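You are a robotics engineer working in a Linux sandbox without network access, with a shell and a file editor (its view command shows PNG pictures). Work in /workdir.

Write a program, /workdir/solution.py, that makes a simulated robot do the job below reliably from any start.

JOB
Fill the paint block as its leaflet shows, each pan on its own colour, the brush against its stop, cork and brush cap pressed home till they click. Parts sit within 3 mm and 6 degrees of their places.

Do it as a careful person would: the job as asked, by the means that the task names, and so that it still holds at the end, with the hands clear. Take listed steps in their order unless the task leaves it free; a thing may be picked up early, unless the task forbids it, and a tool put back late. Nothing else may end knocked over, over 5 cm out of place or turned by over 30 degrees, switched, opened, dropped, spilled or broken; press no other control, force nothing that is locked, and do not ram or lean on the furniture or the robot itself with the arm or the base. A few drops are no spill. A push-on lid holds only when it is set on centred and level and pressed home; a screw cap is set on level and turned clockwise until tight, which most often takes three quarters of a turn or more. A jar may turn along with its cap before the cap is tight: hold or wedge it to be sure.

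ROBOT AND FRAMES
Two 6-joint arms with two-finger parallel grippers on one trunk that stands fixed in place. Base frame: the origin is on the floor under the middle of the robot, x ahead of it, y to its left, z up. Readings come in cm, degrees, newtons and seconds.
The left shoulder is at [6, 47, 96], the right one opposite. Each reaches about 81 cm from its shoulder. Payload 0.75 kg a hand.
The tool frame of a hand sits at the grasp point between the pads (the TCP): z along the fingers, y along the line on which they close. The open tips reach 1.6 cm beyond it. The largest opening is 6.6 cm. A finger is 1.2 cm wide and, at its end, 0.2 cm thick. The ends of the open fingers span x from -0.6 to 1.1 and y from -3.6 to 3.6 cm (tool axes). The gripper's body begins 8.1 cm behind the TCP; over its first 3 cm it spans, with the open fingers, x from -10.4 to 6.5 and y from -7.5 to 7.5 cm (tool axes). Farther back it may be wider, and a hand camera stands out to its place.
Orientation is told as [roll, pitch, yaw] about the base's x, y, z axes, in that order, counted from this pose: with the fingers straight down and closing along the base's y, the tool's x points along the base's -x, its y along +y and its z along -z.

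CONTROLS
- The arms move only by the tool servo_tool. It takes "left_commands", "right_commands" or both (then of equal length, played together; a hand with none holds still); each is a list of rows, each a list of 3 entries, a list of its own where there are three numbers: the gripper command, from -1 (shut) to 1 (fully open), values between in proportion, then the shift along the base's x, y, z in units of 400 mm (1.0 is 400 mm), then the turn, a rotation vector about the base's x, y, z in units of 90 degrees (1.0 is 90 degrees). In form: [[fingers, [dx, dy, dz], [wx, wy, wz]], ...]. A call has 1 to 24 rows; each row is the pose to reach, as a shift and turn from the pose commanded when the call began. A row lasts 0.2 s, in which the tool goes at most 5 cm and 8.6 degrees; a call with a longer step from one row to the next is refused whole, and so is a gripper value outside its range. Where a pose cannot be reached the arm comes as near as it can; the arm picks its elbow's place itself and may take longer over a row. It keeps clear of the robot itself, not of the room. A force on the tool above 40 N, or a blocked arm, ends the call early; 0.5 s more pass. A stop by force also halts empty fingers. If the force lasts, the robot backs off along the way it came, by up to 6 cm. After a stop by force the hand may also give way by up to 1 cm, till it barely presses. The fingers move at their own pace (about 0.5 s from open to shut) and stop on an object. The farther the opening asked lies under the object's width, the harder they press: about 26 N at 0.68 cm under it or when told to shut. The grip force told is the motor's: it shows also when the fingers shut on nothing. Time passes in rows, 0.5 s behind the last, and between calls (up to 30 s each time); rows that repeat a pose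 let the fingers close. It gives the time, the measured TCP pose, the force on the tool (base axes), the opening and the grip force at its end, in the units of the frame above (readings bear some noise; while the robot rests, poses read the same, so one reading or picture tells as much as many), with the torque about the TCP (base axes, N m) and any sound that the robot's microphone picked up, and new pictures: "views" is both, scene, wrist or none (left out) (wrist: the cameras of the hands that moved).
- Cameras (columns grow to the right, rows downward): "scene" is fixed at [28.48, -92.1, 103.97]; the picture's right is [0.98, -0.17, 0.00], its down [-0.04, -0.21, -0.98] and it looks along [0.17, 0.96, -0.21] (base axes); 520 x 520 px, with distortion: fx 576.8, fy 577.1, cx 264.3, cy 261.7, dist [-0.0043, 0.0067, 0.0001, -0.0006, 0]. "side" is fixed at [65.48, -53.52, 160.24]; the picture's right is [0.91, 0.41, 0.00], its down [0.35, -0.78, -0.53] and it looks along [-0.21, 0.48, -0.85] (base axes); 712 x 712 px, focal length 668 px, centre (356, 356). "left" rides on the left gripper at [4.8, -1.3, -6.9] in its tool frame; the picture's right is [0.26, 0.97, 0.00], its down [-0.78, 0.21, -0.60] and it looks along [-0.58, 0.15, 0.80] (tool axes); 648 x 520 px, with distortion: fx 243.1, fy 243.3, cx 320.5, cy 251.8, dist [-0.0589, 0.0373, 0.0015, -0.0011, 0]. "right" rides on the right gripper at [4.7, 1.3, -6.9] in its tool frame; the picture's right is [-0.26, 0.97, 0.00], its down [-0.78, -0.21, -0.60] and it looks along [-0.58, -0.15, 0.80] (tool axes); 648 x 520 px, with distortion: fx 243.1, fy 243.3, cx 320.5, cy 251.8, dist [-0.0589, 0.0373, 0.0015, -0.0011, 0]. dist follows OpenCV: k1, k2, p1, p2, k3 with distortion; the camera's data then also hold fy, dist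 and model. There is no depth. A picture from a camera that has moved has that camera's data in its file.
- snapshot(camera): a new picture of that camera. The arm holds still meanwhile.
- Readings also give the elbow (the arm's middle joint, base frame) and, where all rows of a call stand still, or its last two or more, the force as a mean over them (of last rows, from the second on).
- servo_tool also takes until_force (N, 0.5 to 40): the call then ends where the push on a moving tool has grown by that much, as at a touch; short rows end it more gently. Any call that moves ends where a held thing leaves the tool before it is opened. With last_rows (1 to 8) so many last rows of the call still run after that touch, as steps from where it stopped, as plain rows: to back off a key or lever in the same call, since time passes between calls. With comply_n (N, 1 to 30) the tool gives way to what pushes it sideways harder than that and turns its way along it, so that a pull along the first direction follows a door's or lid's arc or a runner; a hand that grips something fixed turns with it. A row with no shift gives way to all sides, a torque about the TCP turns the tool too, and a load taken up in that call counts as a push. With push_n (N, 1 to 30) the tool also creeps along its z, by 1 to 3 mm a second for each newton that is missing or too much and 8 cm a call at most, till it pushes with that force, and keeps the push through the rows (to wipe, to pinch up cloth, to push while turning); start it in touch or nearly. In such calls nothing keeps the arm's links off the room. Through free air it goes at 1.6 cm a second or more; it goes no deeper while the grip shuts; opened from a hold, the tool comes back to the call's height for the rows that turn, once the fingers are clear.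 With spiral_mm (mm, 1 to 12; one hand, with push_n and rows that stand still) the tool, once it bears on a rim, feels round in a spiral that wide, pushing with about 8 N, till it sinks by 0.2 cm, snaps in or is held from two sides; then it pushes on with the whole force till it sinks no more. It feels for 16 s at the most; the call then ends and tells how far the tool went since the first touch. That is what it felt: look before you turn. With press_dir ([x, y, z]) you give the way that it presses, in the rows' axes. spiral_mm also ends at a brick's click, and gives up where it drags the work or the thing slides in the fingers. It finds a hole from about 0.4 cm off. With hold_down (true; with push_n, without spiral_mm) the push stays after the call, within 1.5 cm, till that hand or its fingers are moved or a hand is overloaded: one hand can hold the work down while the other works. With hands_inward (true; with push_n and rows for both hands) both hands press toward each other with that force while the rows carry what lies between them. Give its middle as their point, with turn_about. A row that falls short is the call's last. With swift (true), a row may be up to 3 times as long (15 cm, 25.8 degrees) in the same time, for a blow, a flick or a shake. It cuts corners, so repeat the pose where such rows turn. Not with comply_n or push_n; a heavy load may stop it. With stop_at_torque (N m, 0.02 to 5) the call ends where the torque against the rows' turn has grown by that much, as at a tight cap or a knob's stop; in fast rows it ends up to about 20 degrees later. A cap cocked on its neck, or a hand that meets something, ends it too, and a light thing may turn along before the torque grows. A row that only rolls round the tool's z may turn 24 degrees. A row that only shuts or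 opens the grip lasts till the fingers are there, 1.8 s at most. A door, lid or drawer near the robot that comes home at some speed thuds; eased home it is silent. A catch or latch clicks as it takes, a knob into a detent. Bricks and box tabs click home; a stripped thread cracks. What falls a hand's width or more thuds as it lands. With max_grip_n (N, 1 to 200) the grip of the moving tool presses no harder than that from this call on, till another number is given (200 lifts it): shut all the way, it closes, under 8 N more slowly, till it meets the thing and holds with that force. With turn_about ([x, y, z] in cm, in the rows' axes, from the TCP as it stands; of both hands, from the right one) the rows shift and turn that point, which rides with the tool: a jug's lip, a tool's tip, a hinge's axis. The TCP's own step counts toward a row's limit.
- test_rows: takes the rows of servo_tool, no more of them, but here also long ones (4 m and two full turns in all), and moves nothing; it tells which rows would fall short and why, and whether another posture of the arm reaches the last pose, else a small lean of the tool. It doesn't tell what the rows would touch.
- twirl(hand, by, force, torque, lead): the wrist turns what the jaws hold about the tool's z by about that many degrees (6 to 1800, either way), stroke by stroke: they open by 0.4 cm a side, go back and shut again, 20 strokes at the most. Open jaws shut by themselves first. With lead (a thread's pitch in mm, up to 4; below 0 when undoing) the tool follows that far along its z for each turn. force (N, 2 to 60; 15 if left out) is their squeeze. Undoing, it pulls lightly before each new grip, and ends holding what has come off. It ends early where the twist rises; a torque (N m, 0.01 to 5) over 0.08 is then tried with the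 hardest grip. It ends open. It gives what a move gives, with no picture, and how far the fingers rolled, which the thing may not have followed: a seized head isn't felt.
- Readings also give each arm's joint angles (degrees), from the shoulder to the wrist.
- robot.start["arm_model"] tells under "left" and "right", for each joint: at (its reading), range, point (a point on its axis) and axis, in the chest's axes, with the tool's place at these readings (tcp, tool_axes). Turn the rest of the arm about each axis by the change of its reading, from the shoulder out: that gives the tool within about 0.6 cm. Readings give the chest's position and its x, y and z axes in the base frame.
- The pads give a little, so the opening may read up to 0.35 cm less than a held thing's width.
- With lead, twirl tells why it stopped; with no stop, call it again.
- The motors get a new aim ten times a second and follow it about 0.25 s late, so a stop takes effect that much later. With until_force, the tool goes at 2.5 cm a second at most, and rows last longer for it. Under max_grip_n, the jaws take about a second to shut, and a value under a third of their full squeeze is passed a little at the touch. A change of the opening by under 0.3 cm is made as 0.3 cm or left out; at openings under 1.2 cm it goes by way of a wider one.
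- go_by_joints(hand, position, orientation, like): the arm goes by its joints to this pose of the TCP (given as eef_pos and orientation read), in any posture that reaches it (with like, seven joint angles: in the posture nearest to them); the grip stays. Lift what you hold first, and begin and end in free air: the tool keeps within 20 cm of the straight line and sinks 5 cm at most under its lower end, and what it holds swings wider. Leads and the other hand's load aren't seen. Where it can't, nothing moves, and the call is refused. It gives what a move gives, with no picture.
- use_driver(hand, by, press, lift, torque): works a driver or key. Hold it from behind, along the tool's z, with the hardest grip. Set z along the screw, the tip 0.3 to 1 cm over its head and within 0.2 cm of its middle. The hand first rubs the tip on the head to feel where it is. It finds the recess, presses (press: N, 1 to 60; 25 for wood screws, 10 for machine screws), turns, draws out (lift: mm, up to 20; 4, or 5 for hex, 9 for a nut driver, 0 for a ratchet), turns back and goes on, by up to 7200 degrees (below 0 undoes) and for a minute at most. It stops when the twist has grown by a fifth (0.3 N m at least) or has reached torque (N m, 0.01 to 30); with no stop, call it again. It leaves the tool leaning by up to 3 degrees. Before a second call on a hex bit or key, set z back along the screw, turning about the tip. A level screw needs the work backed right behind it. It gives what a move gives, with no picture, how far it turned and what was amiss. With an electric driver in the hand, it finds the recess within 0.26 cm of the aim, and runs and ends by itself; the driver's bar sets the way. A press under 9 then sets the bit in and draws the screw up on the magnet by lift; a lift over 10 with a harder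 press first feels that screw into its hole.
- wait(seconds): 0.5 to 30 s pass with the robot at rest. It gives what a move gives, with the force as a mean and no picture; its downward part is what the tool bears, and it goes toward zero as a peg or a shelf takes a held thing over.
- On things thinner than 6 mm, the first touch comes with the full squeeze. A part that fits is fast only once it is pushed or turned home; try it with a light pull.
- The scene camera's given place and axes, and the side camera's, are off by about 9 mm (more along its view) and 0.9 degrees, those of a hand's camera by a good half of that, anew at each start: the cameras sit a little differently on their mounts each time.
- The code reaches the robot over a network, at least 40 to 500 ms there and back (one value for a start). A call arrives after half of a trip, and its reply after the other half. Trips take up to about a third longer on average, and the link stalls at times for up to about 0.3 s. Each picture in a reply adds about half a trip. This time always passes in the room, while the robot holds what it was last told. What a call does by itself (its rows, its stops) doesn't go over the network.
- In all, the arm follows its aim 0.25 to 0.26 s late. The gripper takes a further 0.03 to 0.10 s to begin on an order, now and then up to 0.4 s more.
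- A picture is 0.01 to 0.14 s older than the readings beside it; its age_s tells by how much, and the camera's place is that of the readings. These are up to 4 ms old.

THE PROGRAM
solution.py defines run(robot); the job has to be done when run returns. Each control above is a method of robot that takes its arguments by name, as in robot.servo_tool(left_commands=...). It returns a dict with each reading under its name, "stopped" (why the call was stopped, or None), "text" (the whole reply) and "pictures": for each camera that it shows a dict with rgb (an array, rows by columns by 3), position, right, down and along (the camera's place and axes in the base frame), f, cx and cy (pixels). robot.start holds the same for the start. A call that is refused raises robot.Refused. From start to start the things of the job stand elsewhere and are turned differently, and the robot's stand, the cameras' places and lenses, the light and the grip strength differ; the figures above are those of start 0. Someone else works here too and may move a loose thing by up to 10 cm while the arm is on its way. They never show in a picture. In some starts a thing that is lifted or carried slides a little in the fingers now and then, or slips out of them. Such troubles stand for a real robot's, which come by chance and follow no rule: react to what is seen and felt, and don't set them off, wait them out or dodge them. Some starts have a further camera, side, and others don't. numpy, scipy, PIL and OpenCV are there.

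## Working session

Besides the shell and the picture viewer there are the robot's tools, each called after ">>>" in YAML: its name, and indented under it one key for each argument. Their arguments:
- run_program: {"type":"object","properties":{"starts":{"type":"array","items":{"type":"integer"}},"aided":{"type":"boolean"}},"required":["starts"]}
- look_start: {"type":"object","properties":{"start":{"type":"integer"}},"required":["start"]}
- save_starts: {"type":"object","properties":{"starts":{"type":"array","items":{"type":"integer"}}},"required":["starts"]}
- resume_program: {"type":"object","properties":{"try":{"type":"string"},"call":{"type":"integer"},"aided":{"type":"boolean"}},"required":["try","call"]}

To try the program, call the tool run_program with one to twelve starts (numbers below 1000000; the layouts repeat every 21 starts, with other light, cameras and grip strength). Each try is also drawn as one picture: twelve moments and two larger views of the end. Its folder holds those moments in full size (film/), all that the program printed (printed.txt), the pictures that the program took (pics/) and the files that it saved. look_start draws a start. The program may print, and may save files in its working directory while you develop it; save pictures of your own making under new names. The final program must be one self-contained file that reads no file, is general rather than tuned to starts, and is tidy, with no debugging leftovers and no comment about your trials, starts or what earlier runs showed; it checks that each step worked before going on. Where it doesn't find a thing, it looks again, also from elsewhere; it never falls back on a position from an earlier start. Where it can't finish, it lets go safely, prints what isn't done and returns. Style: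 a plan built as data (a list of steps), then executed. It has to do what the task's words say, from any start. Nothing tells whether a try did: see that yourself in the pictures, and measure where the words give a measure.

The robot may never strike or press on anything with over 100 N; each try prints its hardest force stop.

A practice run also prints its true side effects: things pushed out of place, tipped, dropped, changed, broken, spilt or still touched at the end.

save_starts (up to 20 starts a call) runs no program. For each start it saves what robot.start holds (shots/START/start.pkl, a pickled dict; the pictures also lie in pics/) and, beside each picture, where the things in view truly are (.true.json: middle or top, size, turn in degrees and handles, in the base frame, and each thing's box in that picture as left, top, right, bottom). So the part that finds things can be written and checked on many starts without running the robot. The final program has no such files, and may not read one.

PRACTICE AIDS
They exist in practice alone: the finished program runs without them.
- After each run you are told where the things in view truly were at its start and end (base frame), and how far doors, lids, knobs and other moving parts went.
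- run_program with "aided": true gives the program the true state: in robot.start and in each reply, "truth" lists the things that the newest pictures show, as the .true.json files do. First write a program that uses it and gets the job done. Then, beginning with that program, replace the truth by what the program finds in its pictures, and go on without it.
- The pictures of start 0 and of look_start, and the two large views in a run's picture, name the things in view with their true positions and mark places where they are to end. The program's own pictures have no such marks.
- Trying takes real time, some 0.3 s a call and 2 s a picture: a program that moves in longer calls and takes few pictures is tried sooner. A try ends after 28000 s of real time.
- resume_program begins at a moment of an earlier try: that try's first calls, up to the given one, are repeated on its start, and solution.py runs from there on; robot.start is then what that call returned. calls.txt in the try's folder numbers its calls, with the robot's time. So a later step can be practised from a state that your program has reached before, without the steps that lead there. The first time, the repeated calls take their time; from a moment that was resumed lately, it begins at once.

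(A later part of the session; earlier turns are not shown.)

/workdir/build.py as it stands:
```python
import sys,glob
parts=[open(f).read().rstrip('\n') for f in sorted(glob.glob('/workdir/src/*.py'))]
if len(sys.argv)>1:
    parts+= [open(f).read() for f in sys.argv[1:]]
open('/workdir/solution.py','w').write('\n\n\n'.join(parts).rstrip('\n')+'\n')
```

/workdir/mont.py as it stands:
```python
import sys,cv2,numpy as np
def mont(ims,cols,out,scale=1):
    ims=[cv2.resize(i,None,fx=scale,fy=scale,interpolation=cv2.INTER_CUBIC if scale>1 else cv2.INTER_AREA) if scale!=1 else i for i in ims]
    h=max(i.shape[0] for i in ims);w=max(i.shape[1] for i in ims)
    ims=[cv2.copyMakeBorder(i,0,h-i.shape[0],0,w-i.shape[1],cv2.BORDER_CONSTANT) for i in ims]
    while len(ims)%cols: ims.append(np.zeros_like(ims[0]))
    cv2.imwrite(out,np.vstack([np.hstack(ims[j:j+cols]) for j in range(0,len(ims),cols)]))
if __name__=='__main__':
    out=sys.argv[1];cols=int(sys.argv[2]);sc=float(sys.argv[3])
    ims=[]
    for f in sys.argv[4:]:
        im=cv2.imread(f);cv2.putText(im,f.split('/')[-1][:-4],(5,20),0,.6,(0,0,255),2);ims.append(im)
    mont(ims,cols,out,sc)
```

```bash
cd /workdir && rm -rf src_v3 && cp -r src src_v3 && awk '/== seat the green/{c++} c>=1' runs/029_start106/dev.txt | head -70 | cut -c1-260; grep -c . runs/029_start1*/dev.txt; grep -h -E "LOST|TROUBLE|resting|update refused|note" runs/029_start1*/dev.txt | cut -c1-150 | grep -v -E "snap" | head -60
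```

```text
[127] == seat the green pan t 43
[127] pick green left at [40.02 19.53 73.98] lean 9 swerve 0
[128]    block left 0.74/0.86 108 [ 0.08 -0.13 -0.15  0.11 -0.8   0.56]
[128]    sight green 1.00 0.99 [39.97 19.6  73.98] [-0.05  0.06 -0.   -0.   -0.17 -0.  ]
[131]    picked True 2.66 [ 0.03  0.   -0.19 -0.12 -0.03  0.13]
[133]    block left 0.90/0.95 225 [ 0.09 -0.01 -0.03 -0.08 -0.29  0.03]
[133]    feel green 1.00 [ 0.37  0.   -0.02 -0.43 -1.42 -0.  ]
[134]    guide swerve -90 [-0.29 -0.24  1.03] F[0 0 2]
[136]    guide swerve -90 [-0.15  0.09  0.63] F[0 0 8] | [-0.05  0.26  0.64] F[-3  4  8]
[138]    block left 0.94/0.99 236 [-0.    0.01 -0.03 -0.06 -0.17 -0.02]
[138]    seated? green 0.56 0.54 [ 0.29  0.18  0.6  -4.29 -0.42 -0.01]
[138]    inspect green [-0.18  0.29  0.59  0.43 -4.29  0.  ]
[144]    block left 0.91/0.99 213 [-0.02  0.02 -0.02  0.04 -0.1  -0.06]
[144]    seated? green 1.00 0.99 [  0.3    0.12   0.39   8.97 -15.97   0.  ]
[144]    inspect green [-0.12  0.3   0.39 15.93  9.03  0.  ]
[150]    block left 0.93/0.98 210 [-0.02 -0.02 -0.    0.   -0.08 -0.05]
[150]    seated? green 0.98 0.96 [  0.23   0.08   0.35   7.94 -13.69   0.01]
[150]    inspect green [-0.08  0.23  0.35 13.65  8.01  0.  ]
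[150] TROUBLE the green doesn't sit in its well ['act', 'seat']
[150] == make safe t 45
[152]    block left 0.93/1.00 340 [ 0.04 -0.02 -0.   -0.33 -0.01 -0.06]
[152]    FOUND BLOCK [45.56  3.03 -1.58]
[152] == look over the table t 45
[152] block [ 45.56   3.03 -90.27] front 36.0 {'pot': [64.1, -17.0], 'cork': [43.5, -28.5], 'brush': [42.6, -16.5], 'cap': [51.8, -15.1], 'dish': [68.2, -27.1], 'green': [42.6, 10.3]} []
[152] == draw the block near t 45
[152] == seat the red pan t 45
[152] == seat the orange pan t 45
[152] == seat the yellow pan t 45
[152] == seat the blue pan t 45
[152] == seat the purple pan t 45
[152] == seat the pink pan t 45
[152] == seat the black pan t 45
[152] == seat the brown pan t 45
[152] == seat the green pan t 45
[152] pick green left at [42.4  10.23 75.21] lean 9 swerve 10
[153]    block left 0.88/0.98 189 [-0.01  0.01 -0.01  0.05 -0.    0.06]
[153]    seated? green 1.00 0.99 [ 0.03  0.   -0.02  0.11 -0.47 -0.04]
[156]    picked True 2.76 [-0.04  0.    0.03 -0.15 -0.14 -0.15]
[157]    block left 0.94/1.00 154 [ 0.02  0.04 -0.01  0.01 -0.   -0.09]
[157]    feel green 0.65 [ 0.09  0.05  0.09  1.75 -5.12  0.09]
[158]    guide swerve 0 [-0.33 -0.14  1.09] F[-4  3  0]
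[160]    guide swerve 0 [ 0.06 -0.07  0.38] F[-5  5  4] | [ 0.09 -0.09  0.33] F[ 4 -4 -1]
[162]    block left 0.91/0.96 194 [-0.01  0.02  0.    0.01 -0.12 -0.03]
[162]    seated? green 1.00 0.99 [ 0.13  0.08  0.23  9.27 -7.55  0.02]
[162]    inspect green [-0.08  0.13  0.23  7.5   9.32 -0.  ]
[168]    block left 0.87/0.97 202 [ 0.03 -0.02 -0.    0.04 -0.14 -0.03]
[168]    seated? green 1.00 0.99 [ 0.09 -0.03 -0.02  0.2   0.14  0.  ]
[168]    inspect green [ 0.03  0.09 -0.02 -0.15  0.2  -0.  ]
[168] == seat the dish t 46
[168] pick dish right at [ 68.16 -27.1   74.03] lean 21 swerve 0
[170]    block right 0.00/0.00 0 [-0.99  1.01  0.    0.    0.    0.  ]
[170]    sight dish 1.00 1.00 [ 68.51 -26.94  73.89] [ 0.36  0.16 -0.14  0.02 -0.59 -0.  ]
[173]    picked True 4.62 [ 0.13  0.    0.06 -0.21  0.13  0.09]
[174]    block right 0.70/0.86 216 [ 0.07 -0.03 -0.02  0.03 -0.01  0.06]
[174]    feel dish 0.89 [ 0.09  0.01  0.04 -0.13 -0.54  0.  ]
[175]    guide swerve 10 [-0.33  0.03  1.14] F[0 0 2]
[177]    guide swerve 10 [ 0.08 -0.06  0.27] F[-4 -4  1] | [0.06 0.   0.  ] F[ 4  5 -2]
[179]    block right 0.69/0.89 264 [-0.04  0.01 -0.01  0.07 -0.13 -0.03]
[179]    seated? dish 0.99 0.95 [ 0.04  0.01 -0.   -0.08 -0.32 -0.  ]
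[179]    inspect dish [-0.01  0.04 -0.    0.32 -0.08 -0.  ]
[179] == seat the pot t 47
[179] pick pot right at [ 64.17 -17.05  73.81] lean 21 swerve 0
[180]    block right 0.00/0.00 0 [-0.99  1.01 -0.    0.   -0.    0.  ]
[180]    sight pot 0.83 0.75 [ 63.98 -16.55  73.88] [-0.17  0.44  0.07 -1.34 -0.41  0.01]
[184]    picked True 3.88 [-0.04  0.    0.05 -0.   -0.05 -0.15]
[185]    block right 0.78/0.90 153 [-0.04 -0.01  0.05 -0.11  0.26  0.16]
[185]    feel pot 0.89 [-0.01  0.01  0.08  0.11  0.75  0.  ]
[186]    guide swerve 0 [-0.57  0.03  0.8 ] F[-2 -2  1]
[188]    guide swerve 0 [ 0.03 -0.1   0.21] F[-5 -4  0] | [-0.04 -0.02  0.13] F[ 6  6 -2]
[190]    block right 0.79/0.94 197 [ 0.03 -0.01  0.02 -0.17  0.18 -0.08]
runs/029_start106/dev.txt:310
runs/029_start107/dev.txt:268
runs/029_start108/dev.txt:280
runs/029_start109/dev.txt:267
runs/029_start110/dev.txt:293
runs/029_start111/dev.txt:281
runs/029_start112/dev.txt:310
runs/029_start113/dev.txt:300
runs/029_start114/dev.txt:299
runs/029_start115/dev.txt:342
runs/029_start116/dev.txt:278
runs/029_start117/dev.txt:281
[28]    resting recognise 4 dish 0.00 [ 68.15 -27.1   74.9 ] tilt 0 top 0
[150] TROUBLE the green doesn't sit in its well ['act', 'seat']
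[110]    update refused [ 45.62  -1.67 -89.06]
[110]    update refused [ 45.62  -1.67 -89.06]
[20]    LOST red
[20]    resting recognise 1 red 0.74 [42.1   1.96 74.8 ] tilt 0 top 0
[21]    LOST dish
[23]    resting recognise 2 dish 0.97 [39.1  -6.73 74.9 ] tilt 0 top 0
[24]    update refused [ 56.71 -16.38 -89.84]
[24]    update refused [ 56.71 -16.38 -89.84]
[116]    LOST black
[116]    resting recognise 1 black 0.94 [67.04 14.75 74.8 ] tilt 0 top 0
[21] TROUBLE the block has moved ['act', 'draw_block_near', 'drag', 'look']
[67]    LOST green
[67]    resting recognise 1 green 0.00 [50.75 22.83 74.8 ] tilt 0 top 0
```

View /workdir/runs/029_start114/film.png

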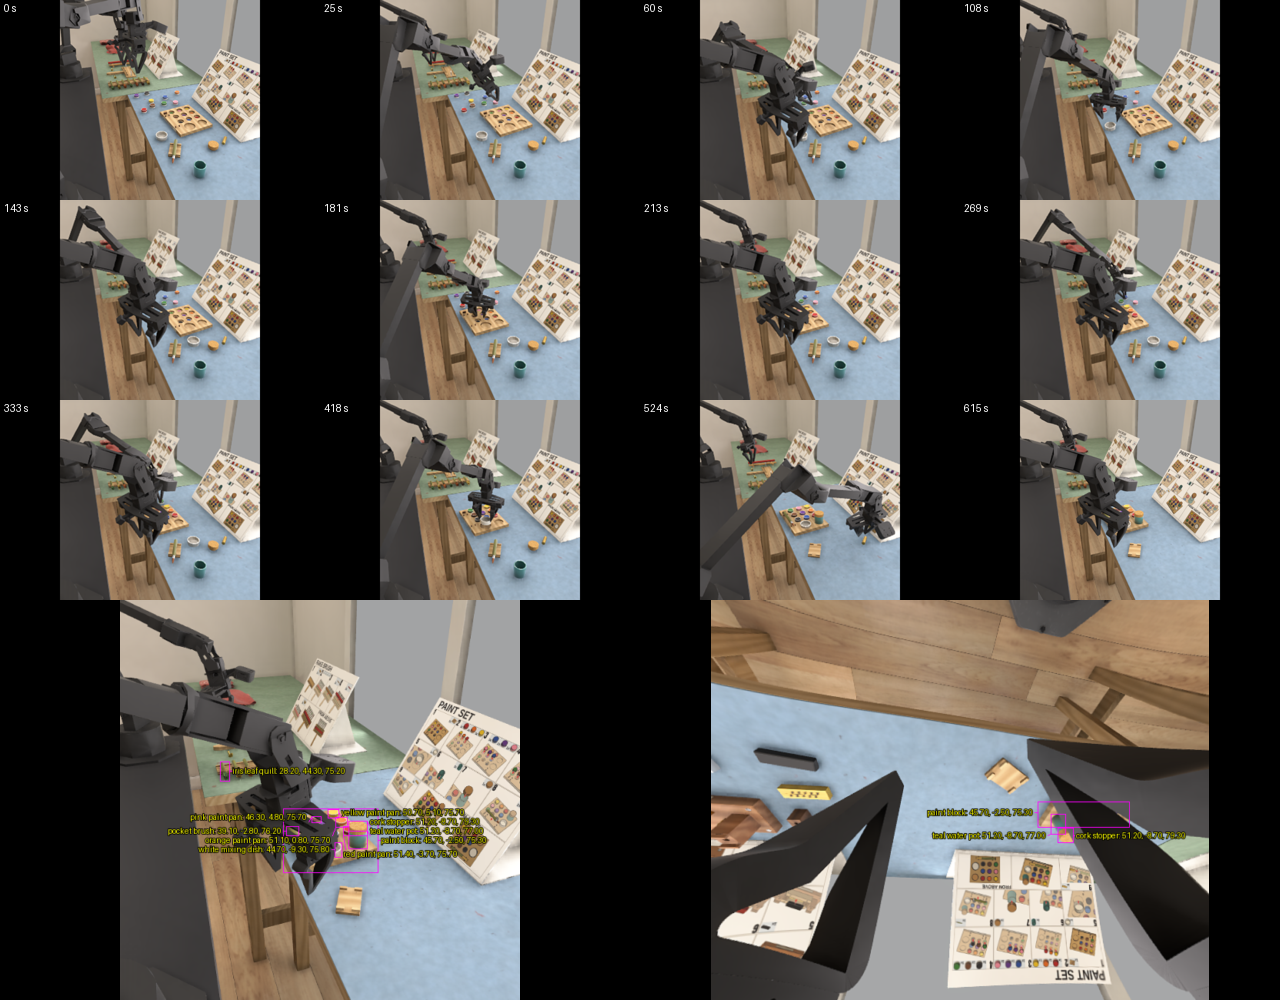

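```bash
cd /workdir && python build.py && wc -l solution.py && grep -n -E "open\(|pickle|truth|log\(" solution.py
```

```text
2339 solution.py
806:    return np.log((colours[..., :2] + 1) / (colours[..., 2:] + 1))
877:    expected = np.log(np.minimum(shades * COLOURS[name] * cloth / CLOTH, 255) + 20).astype(np.float32)
878:    seen = np.log(np.asarray(seen, np.float32) + 20)
1161:    ratios = np.log((colours + 1) / np.minimum(COLOURS["dish"] * cloth / CLOTH, 255))
```

>>> run_program:
  starts: [118,119,120,121,122,123,124,125,126,127,128,129]

```text
start 118: the program ran to its end; ended at 738 s after 246 calls; force stops 0; side effects: none; picture: runs/030_start118/film.png
truly, at the start (base frame, cm): paint block middle [56.7, -9.1, 75.3], turned -85.0 degrees; yellow paint pan middle [56.7, 19.9, 74.8], turned -18.0 degrees; orange paint pan middle [64.0, 25.3, 74.8], turned 149.0 degrees; red paint pan middle [44.2, 10.6, 74.8], turned -19.0 degrees; pink paint pan middle [64.4, 12.4, 74.8], turned 113.0 degrees; purple paint pan middle [43.6, 21.2, 74.8], turned 70.0 degrees; blue paint pan middle [44.0, 4.0, 74.8], turned -153.0 degrees; green paint pan middle [52.3, 12.5, 74.8], turned -60.0 degrees; brown paint pan middle [49.5, 7.1, 74.8], turned 88.0 degrees; black paint pan middle [50.4, 21.5, 74.8], turned -114.0 degrees; teal water pot middle [41.2, -14.9, 76.1], turned -54.0 degrees; white mixing dish middle [60.4, -27.6, 74.9], turned -2.0 degrees; pocket brush middle [42.8, -30.1, 75.2], turned 20.0 degrees; cork stopper middle [73.6, -33.4, 75.1], turned -50.0 degrees; brass brush cap middle [53.5, -24.8, 74.6], turned -15.0 degrees; brush rest middle [42.4, -28.7, 74.6], turned -70.0 degrees
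truly, at the end (base frame, cm): paint block middle [46.0, -2.6, 75.3], turned -85.0 degrees; yellow paint pan middle [51.0, 5.1, 75.7], turned -34.0 degrees; orange paint pan middle [51.4, 0.7, 75.7], turned 105.0 degrees; red paint pan middle [51.7, -3.7, 75.7], turned -42.0 degrees; pink paint pan middle [46.7, 4.7, 75.7], turned 97.0 degrees; purple paint pan middle [47.0, 0.3, 75.7], turned 55.0 degrees; blue paint pan middle [47.4, -4.1, 75.7], turned -135.0 degrees; green paint pan middle [42.3, 4.4, 75.7], turned -66.0 degrees; brown paint pan middle [42.7, 0.0, 75.7], turned 89.0 degrees; black paint pan middle [43.0, -4.4, 75.7], turned -138.0 degrees; teal water pot middle [51.6, -8.8, 77.0], turned -56.0 degrees; white mixing dish middle [45.1, -9.3, 75.8], turned 52.0 degrees; pocket brush middle [39.3, -2.8, 76.2], turned 4.0 degrees; cork stopper middle [51.6, -8.8, 79.3], turned -83.0 degrees; brass brush cap middle [39.7, -7.6, 76.2], turned -176.0 degrees; flax quill middle [32.2, 44.3, 75.2], turned 180.0 degrees
the paint block is filled

start 119: the program ran to its end; ended at 672 s after 237 calls; force stops 0; side effects: none; picture: runs/030_start119/film.png
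truly, at the start (base frame, cm): paint block middle [55.7, -4.3, 75.3], turned 177.0 degrees; yellow paint pan middle [54.4, 23.8, 74.8], turned 176.0 degrees; orange paint pan middle [66.9, 29.9, 74.8], turned 163.0 degrees; red paint pan middle [42.8, 9.3, 74.8], turned -153.0 degrees; pink paint pan middle [65.9, 13.4, 74.8], turned -66.0 degrees; purple paint pan middle [43.2, 25.2, 74.8], turned -35.0 degrees; blue paint pan middle [57.1, 18.4, 74.8], turned 159.0 degrees; green paint pan middle [48.9, 10.4, 74.8], turned 164.0 degrees; brown paint pan middle [44.7, 17.8, 74.8], turned -77.0 degrees; black paint pan middle [63.0, 21.0, 74.8], turned 44.0 degrees; teal water pot middle [56.2, -36.4, 76.1], turned 64.0 degrees; white mixing dish middle [37.9, -10.8, 74.9], turned 44.0 degrees; pocket brush middle [56.7, -23.0, 75.2], turned -35.0 degrees; cork stopper middle [40.3, -2.7, 75.1], turned -35.0 degrees; brass brush cap middle [40.9, -21.0, 74.6], turned -171.0 degrees; iris leaf quill middle [39.6, 49.3, 75.2], turned 0.0 degrees
truly, at the end (base frame, cm): paint block middle [45.9, 1.3, 75.3], turned -102.0 degrees; yellow paint pan middle [52.8, 7.1, 75.7], turned 161.0 degrees; orange paint pan middle [51.9, 2.8, 75.7], turned 127.0 degrees; red paint pan middle [50.9, -1.4, 75.7], turned -153.0 degrees; pink paint pan middle [48.5, 8.1, 75.7], turned -79.0 degrees; purple paint pan middle [47.6, 3.8, 75.7], turned -51.0 degrees; blue paint pan middle [46.6, -0.5, 75.7], turned 139.0 degrees; green paint pan middle [44.3, 9.1, 75.7], turned 171.0 degrees; brown paint pan middle [43.3, 4.8, 75.7], turned -89.0 degrees; black paint pan middle [42.3, 0.5, 75.7], turned 16.0 degrees; teal water pot middle [49.3, -6.2, 77.0], turned 84.0 degrees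; white mixing dish middle [42.9, -4.9, 75.8], turned 46.0 degrees; pocket brush middle [39.4, 2.9, 76.2], turned -13.0 degrees; cork stopper middle [49.3, -6.2, 79.3], turned -43.0 degrees; brass brush cap middle [38.3, -1.8, 76.2], turned -13.0 degrees; flax quill middle [32.2, 49.3, 75.2], turned 180.0 degrees
the paint block is filled

start 120: the program ran to its end; ended at 682 s after 267 calls; force stops 0; side effects: none; picture: runs/030_start120/film.png
truly, at the start (base frame, cm): paint block middle [58.3, -8.7, 75.3], turned -95.0 degrees; yellow paint pan middle [44.9, 3.0, 74.8], turned -64.0 degrees; orange paint pan middle [50.6, 15.7, 74.8], turned 92.0 degrees; red paint pan middle [44.2, 19.0, 74.8], turned 67.0 degrees; pink paint pan middle [64.9, 6.1, 74.8], turned -125.0 degrees; purple paint pan middle [39.3, 12.7, 74.8], turned -171.0 degrees; blue paint pan middle [57.9, 7.3, 74.8], turned -73.0 degrees; green paint pan middle [51.0, 6.7, 74.8], turned -81.0 degrees; brown paint pan middle [55.7, 19.4, 74.8], turned -86.0 degrees; black paint pan middle [61.2, 24.4, 74.8], turned -28.0 degrees; teal water pot middle [59.4, -32.6, 76.1], turned -70.0 degrees; white mixing dish middle [44.4, -3.9, 74.9], turned -54.0 degrees; pocket brush middle [40.1, -24.3, 75.2], turned 11.0 degrees; cork stopper middle [53.1, -24.0, 75.1], turned 105.0 degrees; brass brush cap middle [46.3, -33.2, 74.6], turned -166.0 degrees; brush rest middle [39.9, -22.8, 74.6], turned -79.0 degrees
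truly, at the end (base frame, cm): paint block middle [45.9, 2.1, 75.3], turned -96.0 degrees; yellow paint pan middle [52.1, 8.7, 75.7], turned -55.0 degrees; orange paint pan middle [51.7, 4.3, 75.7], turned 83.0 degrees; red paint pan middle [51.2, 0.0, 75.7], turned 76.0 degrees; pink paint pan middle [47.7, 9.2, 75.7], turned -153.0 degrees; purple paint pan middle [47.3, 4.7, 75.7], turned -172.0 degrees; blue paint pan middle [46.9, 0.4, 75.7], turned -85.0 degrees; green paint pan middle [43.4, 9.6, 75.7], turned -86.0 degrees; brown paint pan middle [42.9, 5.2, 75.7], turned -110.0 degrees; black paint pan middle [42.5, 0.8, 75.7], turned -59.0 degrees; teal water pot middle [50.2, -5.0, 77.0], turned -41.0 degrees; white mixing dish middle [43.6, -4.2, 75.8], turned -90.0 degrees; pocket brush middle [39.2, 3.1, 76.2], turned -6.0 degrees; cork stopper middle [50.2, -5.0, 79.3], turned 122.0 degrees; brass brush cap middle [38.7, -1.7, 76.2], turned -6.0 degrees; flax quill middle [32.2, 44.3, 75.2], turned 180.0 degrees
the paint block is filled

start 121: the program ran to its end; ended at 689 s after 259 calls; force stops 0; side effects: none; picture: runs/030_start121/film.png
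truly, at the start (base frame, cm): paint block middle [58.9, -15.1, 75.3], turned -91.0 degrees; yellow paint pan middle [48.5, 8.9, 74.8], turned -170.0 degrees; orange paint pan middle [65.0, 15.7, 74.8], turned -21.0 degrees; red paint pan middle [45.7, -3.3, 74.8], turned -52.0 degrees; pink paint pan middle [53.1, 0.8, 74.8], turned -151.0 degrees; purple paint pan middle [42.2, 18.0, 74.8], turned -74.0 degrees; blue paint pan middle [55.0, 9.5, 74.8], turned -161.0 degrees; green paint pan middle [44.4, -9.6, 74.8], turned 39.0 degrees; brown paint pan middle [40.7, 9.3, 74.8], turned 175.0 degrees; black paint pan middle [57.0, 15.6, 74.8], turned 114.0 degrees; teal water pot middle [37.4, -31.5, 76.1], turned 30.0 degrees; white mixing dish middle [37.0, -2.7, 74.9], turned -33.0 degrees; pocket brush middle [44.6, -23.3, 75.2], turned 18.0 degrees; cork stopper middle [51.8, -43.5, 75.1], turned 32.0 degrees; brass brush cap middle [59.9, -37.1, 74.6], turned -167.0 degrees; brush rest middle [44.2, -21.8, 74.6], turned -72.0 degrees
truly, at the end (base frame, cm): paint block middle [46.0, -4.4, 75.3], turned -93.0 degrees; yellow paint pan middle [51.9, 2.5, 75.7], turned -173.0 degrees; orange paint pan middle [51.7, -1.9, 75.7], turned -39.0 degrees; red paint pan middle [51.5, -6.4, 75.7], turned -58.0 degrees; pink paint pan middle [47.5, 2.7, 75.7], turned -153.0 degrees; purple paint pan middle [47.3, -1.6, 75.7], turned -94.0 degrees; blue paint pan middle [47.1, -6.1, 75.7], turned -176.0 degrees; green paint pan middle [43.2, 2.9, 75.7], turned 47.0 degrees; brown paint pan middle [42.9, -1.5, 75.7], turned 180.0 degrees; black paint pan middle [42.7, -5.8, 75.7], turned 91.0 degrees; teal water pot middle [50.7, -11.3, 77.0], turned 43.0 degrees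; white mixing dish middle [44.1, -11.0, 75.8], turned -24.0 degrees; pocket brush middle [39.3, -3.9, 76.2], turned -3.0 degrees; cork stopper middle [50.7, -11.3, 79.3], turned 67.0 degrees; brass brush cap middle [39.1, -8.7, 76.2], turned 177.0 degrees; iris leaf quill middle [28.2, 39.4, 75.2], turned 0.0 degrees
the paint block is filled

start 122: the program ran to its end; ended at 615 s after 227 calls; force stops 0; side effects: none; picture: runs/030_start122/film.png
truly, at the start (base frame, cm): paint block middle [56.7, 0.4, 75.3], turned -86.0 degrees; yellow paint pan middle [51.0, 24.4, 74.8], turned -61.0 degrees; orange paint pan middle [68.2, 32.4, 74.8], turned -68.0 degrees; red paint pan middle [48.7, 18.0, 74.8], turned -23.0 degrees; pink paint pan middle [61.9, 20.7, 74.8], turned -176.0 degrees; purple paint pan middle [45.5, 34.1, 74.8], turned -12.0 degrees; blue paint pan middle [60.0, 26.1, 74.8], turned 22.0 degrees; green paint pan middle [54.3, 18.8, 74.8], turned 164.0 degrees; brown paint pan middle [39.9, 23.1, 74.8], turned -106.0 degrees; black paint pan middle [43.0, 29.0, 74.8], turned -123.0 degrees; teal water pot middle [59.4, -14.8, 76.1], turned 69.0 degrees; white mixing dish middle [42.7, 10.0, 74.9], turned -68.0 degrees; pocket brush middle [40.8, -16.2, 75.2], turned -8.0 degrees; cork stopper middle [71.2, -24.1, 75.1], turned 111.0 degrees; brass brush cap middle [58.6, -26.8, 74.6], turned 103.0 degrees; brush rest middle [41.1, -14.8, 74.6], turned -98.0 degrees
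truly, at the end (base frame, cm): paint block middle [45.5, 4.7, 75.3], turned -86.0 degrees; yellow paint pan middle [50.6, 12.2, 75.7], turned -51.0 degrees; orange paint pan middle [50.9, 7.8, 75.7], turned -96.0 degrees; red paint pan middle [51.1, 3.4, 75.7], turned -22.0 degrees; pink paint pan middle [46.2, 12.0, 75.7], turned 167.0 degrees; purple paint pan middle [46.5, 7.6, 75.7], turned -38.0 degrees; blue paint pan middle [46.7, 3.2, 75.7], turned -4.0 degrees; green paint pan middle [41.9, 11.7, 75.7], turned 149.0 degrees; brown paint pan middle [42.1, 7.3, 75.7], turned -119.0 degrees; black paint pan middle [42.4, 2.9, 75.7], turned -147.0 degrees; teal water pot middle [50.9, -1.6, 77.0], turned 83.0 degrees; white mixing dish middle [44.3, -2.0, 75.8], turned -86.0 degrees; pocket brush middle [38.8, 4.5, 76.2], turned 3.0 degrees; cork stopper middle [50.9, -1.6, 79.3], turned 137.0 degrees; brass brush cap middle [39.0, -0.3, 76.2], turned 3.0 degrees; iris leaf quill middle [28.2, 54.4, 75.2], turned 0.0 degrees
lead the cap over the bristles: the right arm stopped: stopped in row 6 (right hand): the held thing left the tool; the commanded pose is now the measured one
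the paint block is filled

start 123: the program ran to its end; ended at 618 s after 231 calls; force stops 0; side effects: none; picture: runs/030_start123/film.png
truly, at the start (base frame, cm): paint block middle [53.2, 1.8, 75.3], turned 168.0 degrees; yellow paint pan middle [49.1, 24.3, 74.8], turned -76.0 degrees; orange paint pan middle [63.8, 31.0, 74.8], turned 16.0 degrees; red paint pan middle [46.6, 16.6, 74.8], turned 136.0 degrees; pink paint pan middle [66.0, 20.1, 74.8], turned -12.0 degrees; purple paint pan middle [39.9, 33.9, 74.8], turned 114.0 degrees; blue paint pan middle [59.8, 15.7, 74.8], turned 50.0 degrees; green paint pan middle [54.3, 16.4, 74.8], turned -70.0 degrees; brown paint pan middle [41.2, 23.6, 74.8], turned -53.0 degrees; black paint pan middle [50.6, 30.8, 74.8], turned -71.0 degrees; teal water pot middle [36.6, -14.4, 76.1], turned -56.0 degrees; white mixing dish middle [54.3, -33.9, 74.9], turned -172.0 degrees; pocket brush middle [44.5, -18.1, 75.2], turned -2.0 degrees; cork stopper middle [60.2, -26.2, 75.1], turned 72.0 degrees; brass brush cap middle [59.3, -14.3, 74.6], turned 65.0 degrees; brush rest middle [44.6, -16.6, 74.6], turned -92.0 degrees
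truly, at the end (base frame, cm): paint block middle [45.6, 2.8, 75.3], turned -100.0 degrees; yellow paint pan middle [52.3, 8.9, 75.7], turned -88.0 degrees; orange paint pan middle [51.5, 4.6, 75.7], turned -13.0 degrees; red paint pan middle [50.8, 0.2, 75.7], turned 116.0 degrees; pink paint pan middle [48.0, 9.7, 75.7], turned -30.0 degrees; purple paint pan middle [47.2, 5.3, 75.7], turned 90.0 degrees; blue paint pan middle [46.4, 1.0, 75.7], turned 31.0 degrees; green paint pan middle [43.7, 10.4, 75.7], turned -92.0 degrees; brown paint pan middle [42.9, 6.1, 75.7], turned -68.0 degrees; black paint pan middle [42.1, 1.7, 75.7], turned -102.0 degrees; teal water pot middle [49.3, -4.7, 77.0], turned -58.0 degrees; white mixing dish middle [42.8, -3.5, 75.8], turned -138.0 degrees; pocket brush middle [39.1, 4.3, 76.2], turned -10.0 degrees; cork stopper middle [49.3, -4.7, 79.3], turned 94.0 degrees; brass brush cap middle [38.2, -0.4, 76.2], turned 170.0 degrees; iris leaf quill middle [28.2, 54.4, 75.2], turned 0.0 degrees
the paint block is filled

start 124: the program ran to its end; ended at 577 s after 228 calls; force stops 0; side effects: none; picture: runs/030_start124/film.png
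truly, at the start (base frame, cm): paint block middle [51.0, -1.6, 75.3], turned -98.0 degrees; yellow paint pan middle [59.6, 24.1, 74.8], turned -2.0 degrees; orange paint pan middle [49.3, 20.4, 74.8], turned 118.0 degrees; red paint pan middle [42.1, 13.9, 74.8], turned 10.0 degrees; pink paint pan middle [57.9, 14.4, 74.8], turned -93.0 degrees; purple paint pan middle [43.2, 19.8, 74.8], turned 132.0 degrees; blue paint pan middle [54.9, 21.2, 74.8], turned -89.0 degrees; green paint pan middle [51.6, 14.2, 74.8], turned 7.0 degrees; brown paint pan middle [40.0, 27.0, 74.8], turned -21.0 degrees; black paint pan middle [58.8, 30.3, 74.8], turned -40.0 degrees; teal water pot middle [50.0, -39.1, 76.1], turned -60.0 degrees; white mixing dish middle [55.7, -18.4, 74.9], turned 152.0 degrees; pocket brush middle [41.0, -22.5, 75.2], turned 10.0 degrees; cork stopper middle [61.2, -34.0, 75.1], turned 155.0 degrees; brass brush cap middle [53.0, -27.1, 74.6], turned -53.0 degrees; brush rest middle [40.8, -21.0, 74.6], turned -80.0 degrees
truly, at the end (base frame, cm): paint block middle [45.3, 2.4, 75.3], turned -98.0 degrees; yellow paint pan middle [51.9, 8.7, 75.7], turned -19.0 degrees; orange paint pan middle [51.3, 4.4, 75.7], turned 106.0 degrees; red paint pan middle [50.6, 0.1, 75.7], turned 26.0 degrees; pink paint pan middle [47.6, 9.4, 75.7], turned -114.0 degrees; purple paint pan middle [46.9, 5.0, 75.7], turned 112.0 degrees; blue paint pan middle [46.3, 0.7, 75.7], turned -110.0 degrees; green paint pan middle [43.2, 10.0, 75.7], turned 49.0 degrees; brown paint pan middle [42.6, 5.6, 75.7], turned -39.0 degrees; black paint pan middle [42.0, 1.3, 75.7], turned -96.0 degrees; teal water pot middle [49.3, -4.9, 77.0], turned -25.0 degrees; white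 mixing dish middle [42.8, -3.9, 75.8], turned -178.0 degrees; pocket brush middle [38.8, 3.6, 76.2], turned -8.0 degrees; cork stopper middle [49.3, -4.9, 79.3], turned -170.0 degrees; brass brush cap middle [38.1, -1.2, 76.2], turned 172.0 degrees; iris leaf quill middle [28.2, 49.3, 75.2], turned 0.0 degrees
lead the cap over the bristles: the right arm stopped: stopped in row 6 (right hand): the held thing left the tool; the commanded pose is now the measured one
the paint block is filled

start 125: the program ran to its end; ended at 723 s after 250 calls; force stops 0; side effects: none; picture: runs/030_start125/film.png
truly, at the start (base frame, cm): paint block middle [56.2, -7.0, 75.3], turned -90.0 degrees; yellow paint pan middle [45.0, 9.4, 74.8], turned -75.0 degrees; orange paint pan middle [57.6, 20.0, 74.8], turned -93.0 degrees; red paint pan middle [37.6, -7.1, 74.8], turned -178.0 degrees; pink paint pan middle [62.2, 9.8, 74.8], turned -109.0 degrees; purple paint pan middle [44.5, 20.5, 74.8], turned 137.0 degrees; blue paint pan middle [63.8, 17.8, 74.8], turned -129.0 degrees; green paint pan middle [56.0, 9.0, 74.8], turned 164.0 degrees; brown paint pan middle [42.2, 3.3, 74.8], turned -102.0 degrees; black paint pan middle [47.5, 14.9, 74.8], turned -118.0 degrees; teal water pot middle [66.1, -38.3, 76.1], turned -123.0 degrees; white mixing dish middle [60.7, -27.6, 74.9], turned 40.0 degrees; pocket brush middle [40.2, -21.0, 75.2], turned -11.0 degrees; cork stopper middle [40.6, -33.6, 75.1], turned 60.0 degrees; brass brush cap middle [50.4, -38.0, 74.6], turned -146.0 degrees; brush rest middle [40.6, -19.5, 74.6], turned -101.0 degrees
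truly, at the end (base frame, cm): paint block middle [45.5, -0.8, 75.3], turned -91.0 degrees; yellow paint pan middle [51.2, 6.3, 75.7], turned -73.0 degrees; orange paint pan middle [51.1, 1.9, 75.7], turned -110.0 degrees; red paint pan middle [51.1, -2.5, 75.7], turned -165.0 degrees; pink paint pan middle [46.8, 6.4, 75.7], turned -120.0 degrees; purple paint pan middle [46.7, 2.0, 75.7], turned 124.0 degrees; blue paint pan middle [46.6, -2.4, 75.7], turned -153.0 degrees; green paint pan middle [42.4, 6.5, 75.7], turned 153.0 degrees; brown paint pan middle [42.3, 2.1, 75.7], turned -103.0 degrees; black paint pan middle [42.3, -2.3, 75.7], turned -138.0 degrees; teal water pot middle [50.5, -7.5, 77.0], turned -90.0 degrees; white mixing dish middle [43.9, -7.4, 75.8], turned 76.0 degrees; pocket brush middle [38.9, -0.4, 76.2], turned 178.0 degrees; cork stopper middle [50.5, -7.5, 79.3], turned 80.0 degrees; brass brush cap middle [38.8, -5.2, 76.2], turned 179.0 degrees; iris leaf quill middle [28.2, 44.3, 75.2], turned 0.0 degrees
the paint block is filled

start 126: the program ran to its end; ended at 658 s after 258 calls; force stops 0; side effects: none; picture: runs/030_start126/film.png
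truly, at the start (base frame, cm): paint block middle [55.0, -7.1, 75.3], turned -98.0 degrees; yellow paint pan middle [53.0, 24.3, 74.8], turned 145.0 degrees; orange paint pan middle [52.5, 17.6, 74.8], turned -84.0 degrees; red paint pan middle [39.5, -6.5, 74.8], turned 55.0 degrees; pink paint pan middle [62.1, 12.1, 74.8], turned -113.0 degrees; purple paint pan middle [40.6, 25.5, 74.8], turned -78.0 degrees; blue paint pan middle [60.5, 17.3, 74.8], turned 82.0 degrees; green paint pan middle [55.3, 8.4, 74.8], turned -90.0 degrees; brown paint pan middle [40.7, 12.9, 74.8], turned -21.0 degrees; black paint pan middle [42.4, 19.0, 74.8], turned -140.0 degrees; teal water pot middle [50.3, -43.4, 76.1], turned 66.0 degrees; white mixing dish middle [58.3, -32.1, 74.9], turned 167.0 degrees; pocket brush middle [40.9, -18.4, 75.2], turned -4.0 degrees; cork stopper middle [39.7, -30.3, 75.1], turned -80.0 degrees; brass brush cap middle [52.0, -22.1, 74.6], turned -27.0 degrees; brush rest middle [41.1, -16.9, 74.6], turned -94.0 degrees
truly, at the end (base frame, cm): paint block middle [45.8, 2.0, 75.3], turned -102.0 degrees; yellow paint pan middle [52.7, 7.9, 75.7], turned 130.0 degrees; orange paint pan middle [51.8, 3.6, 75.7], turned -95.0 degrees; red paint pan middle [50.9, -0.7, 75.7], turned 13.0 degrees; pink paint pan middle [48.4, 8.8, 75.7], turned -123.0 degrees; purple paint pan middle [47.5, 4.5, 75.7], turned -93.0 degrees; blue paint pan middle [46.6, 0.2, 75.7], turned 61.0 degrees; green paint pan middle [44.1, 9.7, 75.7], turned -107.0 degrees; brown paint pan middle [43.2, 5.4, 75.7], turned -26.0 degrees; black paint pan middle [42.3, 1.2, 75.7], turned -154.0 degrees; teal water pot middle [49.4, -5.5, 77.0], turned 105.0 degrees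; white mixing dish middle [42.9, -4.1, 75.8], turned -150.0 degrees; pocket brush middle [39.3, 3.7, 76.2], turned -12.0 degrees; cork stopper middle [49.4, -5.5, 79.3], turned -62.0 degrees; brass brush cap middle [38.4, -1.0, 76.2], turned 168.0 degrees; iris leaf quill middle [28.2, 44.3, 75.2], turned 0.0 degrees
lead the cap over the bristles: the right arm stopped: stopped in row 8 (right hand): the held thing left the tool; the commanded pose is now the measured one
the paint block is filled

start 127: the program ran to its end; ended at 607 s after 217 calls; force stops 0; side effects: none; picture: runs/030_start127/film.png
truly, at the start (base frame, cm): paint block middle [56.9, 0.4, 75.3], turned -91.0 degrees; yellow paint pan middle [55.4, 24.9, 74.8], turned 116.0 degrees; orange paint pan middle [58.1, 34.0, 74.8], turned -97.0 degrees; red paint pan middle [49.6, 23.9, 74.8], turned 52.0 degrees; pink paint pan middle [60.8, 17.4, 74.8], turned -88.0 degrees; purple paint pan middle [41.8, 34.5, 74.8], turned 74.0 degrees; blue paint pan middle [67.2, 28.4, 74.8], turned -102.0 degrees; green paint pan middle [39.3, 9.0, 74.8], turned -91.0 degrees; brown paint pan middle [43.4, 15.4, 74.8], turned 12.0 degrees; black paint pan middle [46.9, 32.5, 74.8], turned -91.0 degrees; teal water pot middle [63.7, -16.7, 76.1], turned 148.0 degrees; white mixing dish middle [68.2, -27.1, 74.9], turned -29.0 degrees; pocket brush middle [42.3, -16.7, 75.2], turned -14.0 degrees; cork stopper middle [43.3, -28.5, 75.1], turned 99.0 degrees; brass brush cap middle [51.5, -15.1, 74.6], turned 65.0 degrees; brush rest middle [42.7, -15.3, 74.6], turned -104.0 degrees
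truly, at the end (base frame, cm): paint block middle [45.4, 2.6, 75.3], turned -91.0 degrees; yellow paint pan middle [51.1, 9.7, 75.7], turned 100.0 degrees; orange paint pan middle [51.0, 5.3, 75.7], turned -125.0 degrees; red paint pan middle [51.0, 0.9, 75.7], turned 34.0 degrees; pink paint pan middle [46.7, 9.8, 75.7], turned -103.0 degrees; purple paint pan middle [46.6, 5.4, 75.7], turned 48.0 degrees; blue paint pan middle [46.6, 1.0, 75.7], turned -134.0 degrees; green paint pan middle [42.3, 9.9, 75.7], turned -88.0 degrees; brown paint pan middle [42.2, 5.5, 75.7], turned 33.0 degrees; black paint pan middle [42.2, 1.1, 75.7], turned -113.0 degrees; teal water pot middle [50.2, -4.2, 77.0], turned 163.0 degrees; white mixing dish middle [43.7, -4.0, 75.8], turned -8.0 degrees; pocket brush middle [38.7, 3.0, 76.2], turned -1.0 degrees; cork stopper middle [50.2, -4.2, 79.3], turned 117.0 degrees; brass brush cap middle [38.6, -1.8, 76.2], turned 179.0 degrees; iris leaf quill middle [28.2, 54.3, 75.2], turned 0.0 degrees
the paint block is filled

start 128: the program ran to its end; ended at 557 s after 220 calls; force stops 0; side effects: none; picture: runs/030_start128/film.png
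truly, at the start (base frame, cm): paint block middle [54.9, 2.8, 75.3], turned -97.0 degrees; yellow paint pan middle [64.8, 24.2, 74.8], turned -123.0 degrees; orange paint pan middle [58.7, 31.1, 74.8], turned -81.0 degrees; red paint pan middle [59.4, 16.9, 74.8], turned -11.0 degrees; pink paint pan middle [64.6, 17.5, 74.8], turned -90.0 degrees; purple paint pan middle [40.1, 30.2, 74.8], turned -93.0 degrees; blue paint pan middle [53.2, 27.2, 74.8], turned -100.0 degrees; green paint pan middle [52.2, 17.9, 74.8], turned -171.0 degrees; brown paint pan middle [39.8, 14.4, 74.8], turned -54.0 degrees; black paint pan middle [40.6, 21.2, 74.8], turned 78.0 degrees; teal water pot middle [41.2, 4.5, 76.1], turned -1.0 degrees; white mixing dish middle [54.1, -17.2, 74.9], turned -109.0 degrees; pocket brush middle [45.2, -17.3, 75.2], turned 28.0 degrees; cork stopper middle [60.9, -28.6, 75.1], turned 19.0 degrees; brass brush cap middle [43.7, -28.1, 74.6], turned -133.0 degrees; brush rest middle [44.6, -16.0, 74.6], turned -62.0 degrees
truly, at the end (base frame, cm): paint block middle [45.6, 0.9, 75.3], turned -97.0 degrees; yellow paint pan middle [51.9, 7.4, 75.7], turned -143.0 degrees; orange paint pan middle [51.5, 3.0, 75.7], turned -109.0 degrees; red paint pan middle [50.9, -1.3, 75.7], turned -29.0 degrees; pink paint pan middle [47.6, 7.9, 75.7], turned -107.0 degrees; purple paint pan middle [47.1, 3.6, 75.7], turned -113.0 degrees; blue paint pan middle [46.5, -0.8, 75.7], turned -127.0 degrees; green paint pan middle [43.2, 8.4, 75.7], turned 175.0 degrees; brown paint pan middle [42.7, 4.1, 75.7], turned -49.0 degrees; black paint pan middle [42.2, -0.3, 75.7], turned 62.0 degrees; teal water pot middle [49.7, -6.4, 77.0], turned -13.0 degrees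; white mixing dish middle [43.1, -5.5, 75.8], turned -83.0 degrees; pocket brush middle [38.9, 1.9, 76.2], turned -7.0 degrees; cork stopper middle [49.7, -6.4, 79.3], turned 43.0 degrees; brass brush cap middle [38.3, -2.8, 76.2], turned -7.0 degrees; iris leaf quill middle [28.2, 54.3, 75.2], turned 0.0 degrees
the paint block is filled

start 129: the program ran to its end; ended at 584 s after 227 calls; force stops 0; side effects: none; picture: runs/030_start129/film.png
truly, at the start (base frame, cm): paint block middle [58.6, 0.7, 75.3], turned -89.0 degrees; yellow paint pan middle [59.8, 15.7, 74.8], turned -81.0 degrees; orange paint pan middle [70.7, 32.8, 74.8], turned 2.0 degrees; red paint pan middle [46.3, 17.6, 74.8], turned -179.0 degrees; pink paint pan middle [64.5, 24.1, 74.8], turned -60.0 degrees; purple paint pan middle [51.2, 26.4, 74.8], turned -25.0 degrees; blue paint pan middle [45.9, 27.1, 74.8], turned -108.0 degrees; green paint pan middle [44.8, 11.4, 74.8], turned -71.0 degrees; brown paint pan middle [41.1, 22.3, 74.8], turned 85.0 degrees; black paint pan middle [51.2, 35.9, 74.8], turned 8.0 degrees; teal water pot middle [43.3, 4.9, 76.1], turned 142.0 degrees; white mixing dish middle [47.4, -30.8, 74.9], turned 108.0 degrees; pocket brush middle [42.0, -18.1, 75.2], turned 12.0 degrees; cork stopper middle [61.5, -31.4, 75.1], turned 61.0 degrees; brass brush cap middle [57.1, -16.9, 74.6], turned -35.0 degrees; pine needle quill middle [43.6, 54.4, 75.2], turned 180.0 degrees
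truly, at the end (base frame, cm): paint block middle [45.5, 4.2, 75.3], turned -90.0 degrees; yellow paint pan middle [51.0, 11.4, 75.7], turned -88.0 degrees; orange paint pan middle [51.0, 7.0, 75.7], turned -7.0 degrees; red paint pan middle [51.1, 2.7, 75.7], turned 172.0 degrees; pink paint pan middle [46.6, 11.4, 75.7], turned -80.0 degrees; purple paint pan middle [46.6, 7.0, 75.7], turned -45.0 degrees; blue paint pan middle [46.7, 2.6, 75.7], turned -129.0 degrees; green paint pan middle [42.2, 11.4, 75.7], turned -62.0 degrees; brown paint pan middle [42.2, 7.0, 75.7], turned 72.0 degrees; black paint pan middle [42.3, 2.6, 75.7], turned 42.0 degrees; teal water pot middle [50.5, -2.4, 77.0], turned 140.0 degrees; white mixing dish middle [44.0, -2.4, 75.8], turned 129.0 degrees; pocket brush middle [38.8, 4.4, 76.2], turned 0.0 degrees; cork stopper middle [50.5, -2.4, 79.3], turned 90.0 degrees; brass brush cap middle [38.8, -0.4, 76.2], turned -180.0 degrees; flax quill middle [32.2, 54.4, 75.2], turned 180.0 degrees
the paint block is filled
```

```bash
cd /workdir && cp solution.py solution_030.py
cat > judge.py <<'E'
import numpy as np,sys
# block x y yaw | yellow orange red pink purple blue green brown black pot dish brush cork cap (x y)
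H=[(-7.2,5.6),(-2.8,5.6),(1.6,5.6),(-7.2,1.2),(-2.8,1.2),(1.6,1.2),(-7.2,-3.2),(-2.8,-3.2),(1.6,-3.2),(6.6,5),(6.6,-1.6),(-.3,-6.7),(6.6,5),(4.5,-6.7)]
H=np.array(H)@[1,1j]
for l in sys.stdin:
    v=np.array(l.split(),float)
    if not len(v):continue
    P=v[4:].reshape(-1,2)@[1,1j];b=v[1]+1j*v[2]
    a=min(np.radians(v[3]+np.arange(-.5,.51,.05)),key=lambda a:(abs((P-b)*np.exp(-1j*a)-H)**2).sum())
    d=(P-b)*np.exp(-1j*a)-H
    print(int(v[0]),'worst %.2f'%abs(d).max(),'brush',np.round(d[11],2),'cap',np.round(d[13],2),'brush-cap %.2f'%abs(P[11]-P[13]))
E
python judge.py <<'E'
118 46.0 -2.6 -85 51.0 5.1 51.4 0.7 51.7 -3.7 46.7 4.7 47.0 0.3 47.4 -4.1 42.3 4.4 42.7 0.0 43.0 -4.4 51.6 -8.8 45.1 -9.3 39.3 -2.8 51.6 -8.8 39.7 -7.6
119 45.9 1.3 -102 52.8 7.1 51.9 2.8 50.9 -1.4 48.5 8.1 47.6 3.8 46.6 -0.5 44.3 9.1 43.3 4.8 42.3 0.5 49.3 -6.2 42.9 -4.9 39.4 2.9 49.3 -6.2 38.3 -1.8
120 45.9 2.1 -96 52.1 8.7 51.7 4.3 51.2 0.0 47.7 9.2 47.3 4.7 46.9 0.4 43.4 9.6 42.9 5.2 42.5 0.8 50.2 -5.0 43.6 -4.2 39.2 3.1 50.2 -5.0 38.7 -1.7
121 46.0 -4.4 -93 51.9 2.5 51.7 -1.9 51.5 -6.4 47.5 2.7 47.3 -1.6 47.1 -6.1 43.2 2.9 42.9 -1.5 42.7 -5.8 50.7 -11.3 44.1 -11.0 39.3 -3.9 50.7 -11.3 39.1 -8.7
122 45.5 4.7 -86 50.6 12.2 50.9 7.8 51.1 3.4 46.2 12.0 46.5 7.6 46.7 3.2 41.9 11.7 42.1 7.3 42.4 2.9 50.9 -1.6 44.3 -2.0 38.8 4.5 50.9 -1.6 39.0 -0.3
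123 45.6 2.8 -100 52.3 8.9 51.5 4.6 50.8 0.2 48.0 9.7 47.2 5.3 46.4 1.0 43.7 10.4 42.9 6.1 42.1 1.7 49.3 -4.7 42.8 -3.5 39.1 4.3 49.3 -4.7 38.2 -0.4
124 45.3 2.4 -98 51.9 8.7 51.3 4.4 50.6 0.1 47.6 9.4 46.9 5.0 46.3 0.7 43.2 10.0 42.6 5.6 42.0 1.3 49.3 -4.9 42.8 -3.9 38.8 3.6 49.3 -4.9 38.1 -1.2
125 45.5 -0.8 -91 51.2 6.3 51.1 1.9 51.1 -2.5 46.8 6.4 46.7 2.0 46.6 -2.4 42.4 6.5 42.3 2.1 42.3 -2.3 50.5 -7.5 43.9 -7.4 38.9 -0.4 50.5 -7.5 38.8 -5.2
126 45.8 2.0 -102 52.7 7.9 51.8 3.6 50.9 -0.7 48.4 8.8 47.5 4.5 46.6 0.2 44.1 9.7 43.2 5.4 42.3 1.2 49.4 -5.5 42.9 -4.1 39.3 3.7 49.4 -5.5 38.4 -1.0
127 45.4 2.6 -91 51.1 9.7 51.0 5.3 51.0 0.9 46.7 9.8 46.6 5.4 46.6 1.0 42.3 9.9 42.2 5.5 42.2 1.1 50.2 -4.2 43.7 -4.0 38.7 3.0 50.2 -4.2 38.6 -1.8
128 45.6 0.9 -97 51.9 7.4 51.5 3.0 50.9 -1.3 47.6 7.9 47.1 3.6 46.5 -0.8 43.2 8.4 42.7 4.1 42.2 -0.3 49.7 -6.4 43.1 -5.5 38.9 1.9 49.7 -6.4 38.3 -2.8
129 45.5 4.2 -90 51.0 11.4 51.0 7.0 51.1 2.7 46.6 11.4 46.6 7.0 46.7 2.6 42.2 11.4 42.2 7.0 42.3 2.6 50.5 -2.4 44.0 -2.4 38.8 4.4 50.5 -2.4 38.8 -0.4
E
ls runs/030_start122; for i in 122 124 126; do echo == $i; grep -n -B6 -A3 -i "left the tool" runs/030_start$i/calls.txt | cut -c1-260; done; tail -5 runs/030_start122/calls.txt | cut -c1-300
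```

```text
118 worst 0.16 brush (-0.04+0.01j) cap (-0.03+0.02j) brush-cap 4.82
119 worst 0.16 brush (0.11+0.01j) cap (0.14-0.07j) brush-cap 4.83
120 worst 0.12 brush (-0.03-0.07j) cap (-0-0.09j) brush-cap 4.83
121 worst 0.14 brush (0.11-0.02j) cap (0.11+0.01j) brush-cap 4.80
122 worst 0.13 brush (0.08+0j) cap (0.09-0.1j) brush-cap 4.80
123 worst 0.12 brush (-0.02+0.04j) cap (-0.03-0.01j) brush-cap 4.79
124 worst 0.13 brush (0.04+0.1j) cap (0.09+0.09j) brush-cap 4.85
125 worst 0.10 brush (-0.02+0.1j) cap (-0.02+0.05j) brush-cap 4.80
126 worst 0.13 brush (-0.05-0.01j) cap (-0.06+0.06j) brush-cap 4.79
127 worst 0.13 brush (0.03-0.01j) cap (0.03-0.01j) brush-cap 4.80
128 worst 0.16 brush (0.11-0.07j) cap (0.05-0.1j) brush-cap 4.74
129 worst 0.09 brush (0.04+0j) cap (0.04-0.04j) brush-cap 4.80
calls.txt
film
film.png
pics
printed.txt
solution.py
== 122
== 124
== 126
223 595.9 s servo_tool
224 599.0 s servo_tool
225 604.9 s servo_tool
226 609.6 s servo_tool
227 614.6 s servo_tool
```

```bash
cd /workdir && for i in 122 124 126; do ls runs/030_start$i/pics | grep png | tail -22 | tr '\n' ' '; echo; done; python - <<'E'
import cv2,glob
from mont import mont
ims=[]
for i in (122,124,126):
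    fs=sorted(glob.glob(f'runs/030_start{i}/pics/*_right.png'))[-18:-2]
    for f in fs:
        im=cv2.resize(cv2.imread(f),None,fx=.38,fy=.38,interpolation=cv2.INTER_AREA);cv2.putText(im,f'{i}:'+f.split('/')[-1][:3],(3,14),0,.5,(0,255,255),1);ims.append(im)
mont(ims,8,'a.png')
E
```

```text
182_right.png 186_right.png 192_right.png 201_right.png 202_right.png 207_right.png 214_right.png 217_right.png 218_right.png 223_right.png 225_right.png 227_right.png 228_right.png 229_right.png 230_right.png 235_right.png 237_right.png 238_right.png 245_right.png 265_right.png 266_right.png 268_left.png 
185_right.png 191_right.png 199_right.png 200_right.png 205_right.png 212_right.png 215_right.png 217_right.png 221_right.png 223_right.png 224_right.png 226_right.png 227_right.png 229_right.png 233_right.png 235_right.png 236_right.png 243_right.png 262_right.png 264_right.png 266_left.png 267_left.png 
215_right.png 219_right.png 224_right.png 234_right.png 235_right.png 239_right.png 247_right.png 249_right.png 250_right.png 257_right.png 258_right.png 259_right.png 260_right.png 261_right.png 267_right.png 268_right.png 269_right.png 276_right.png 295_right.png 296_right.png 299_left.png 300_left.png 
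```

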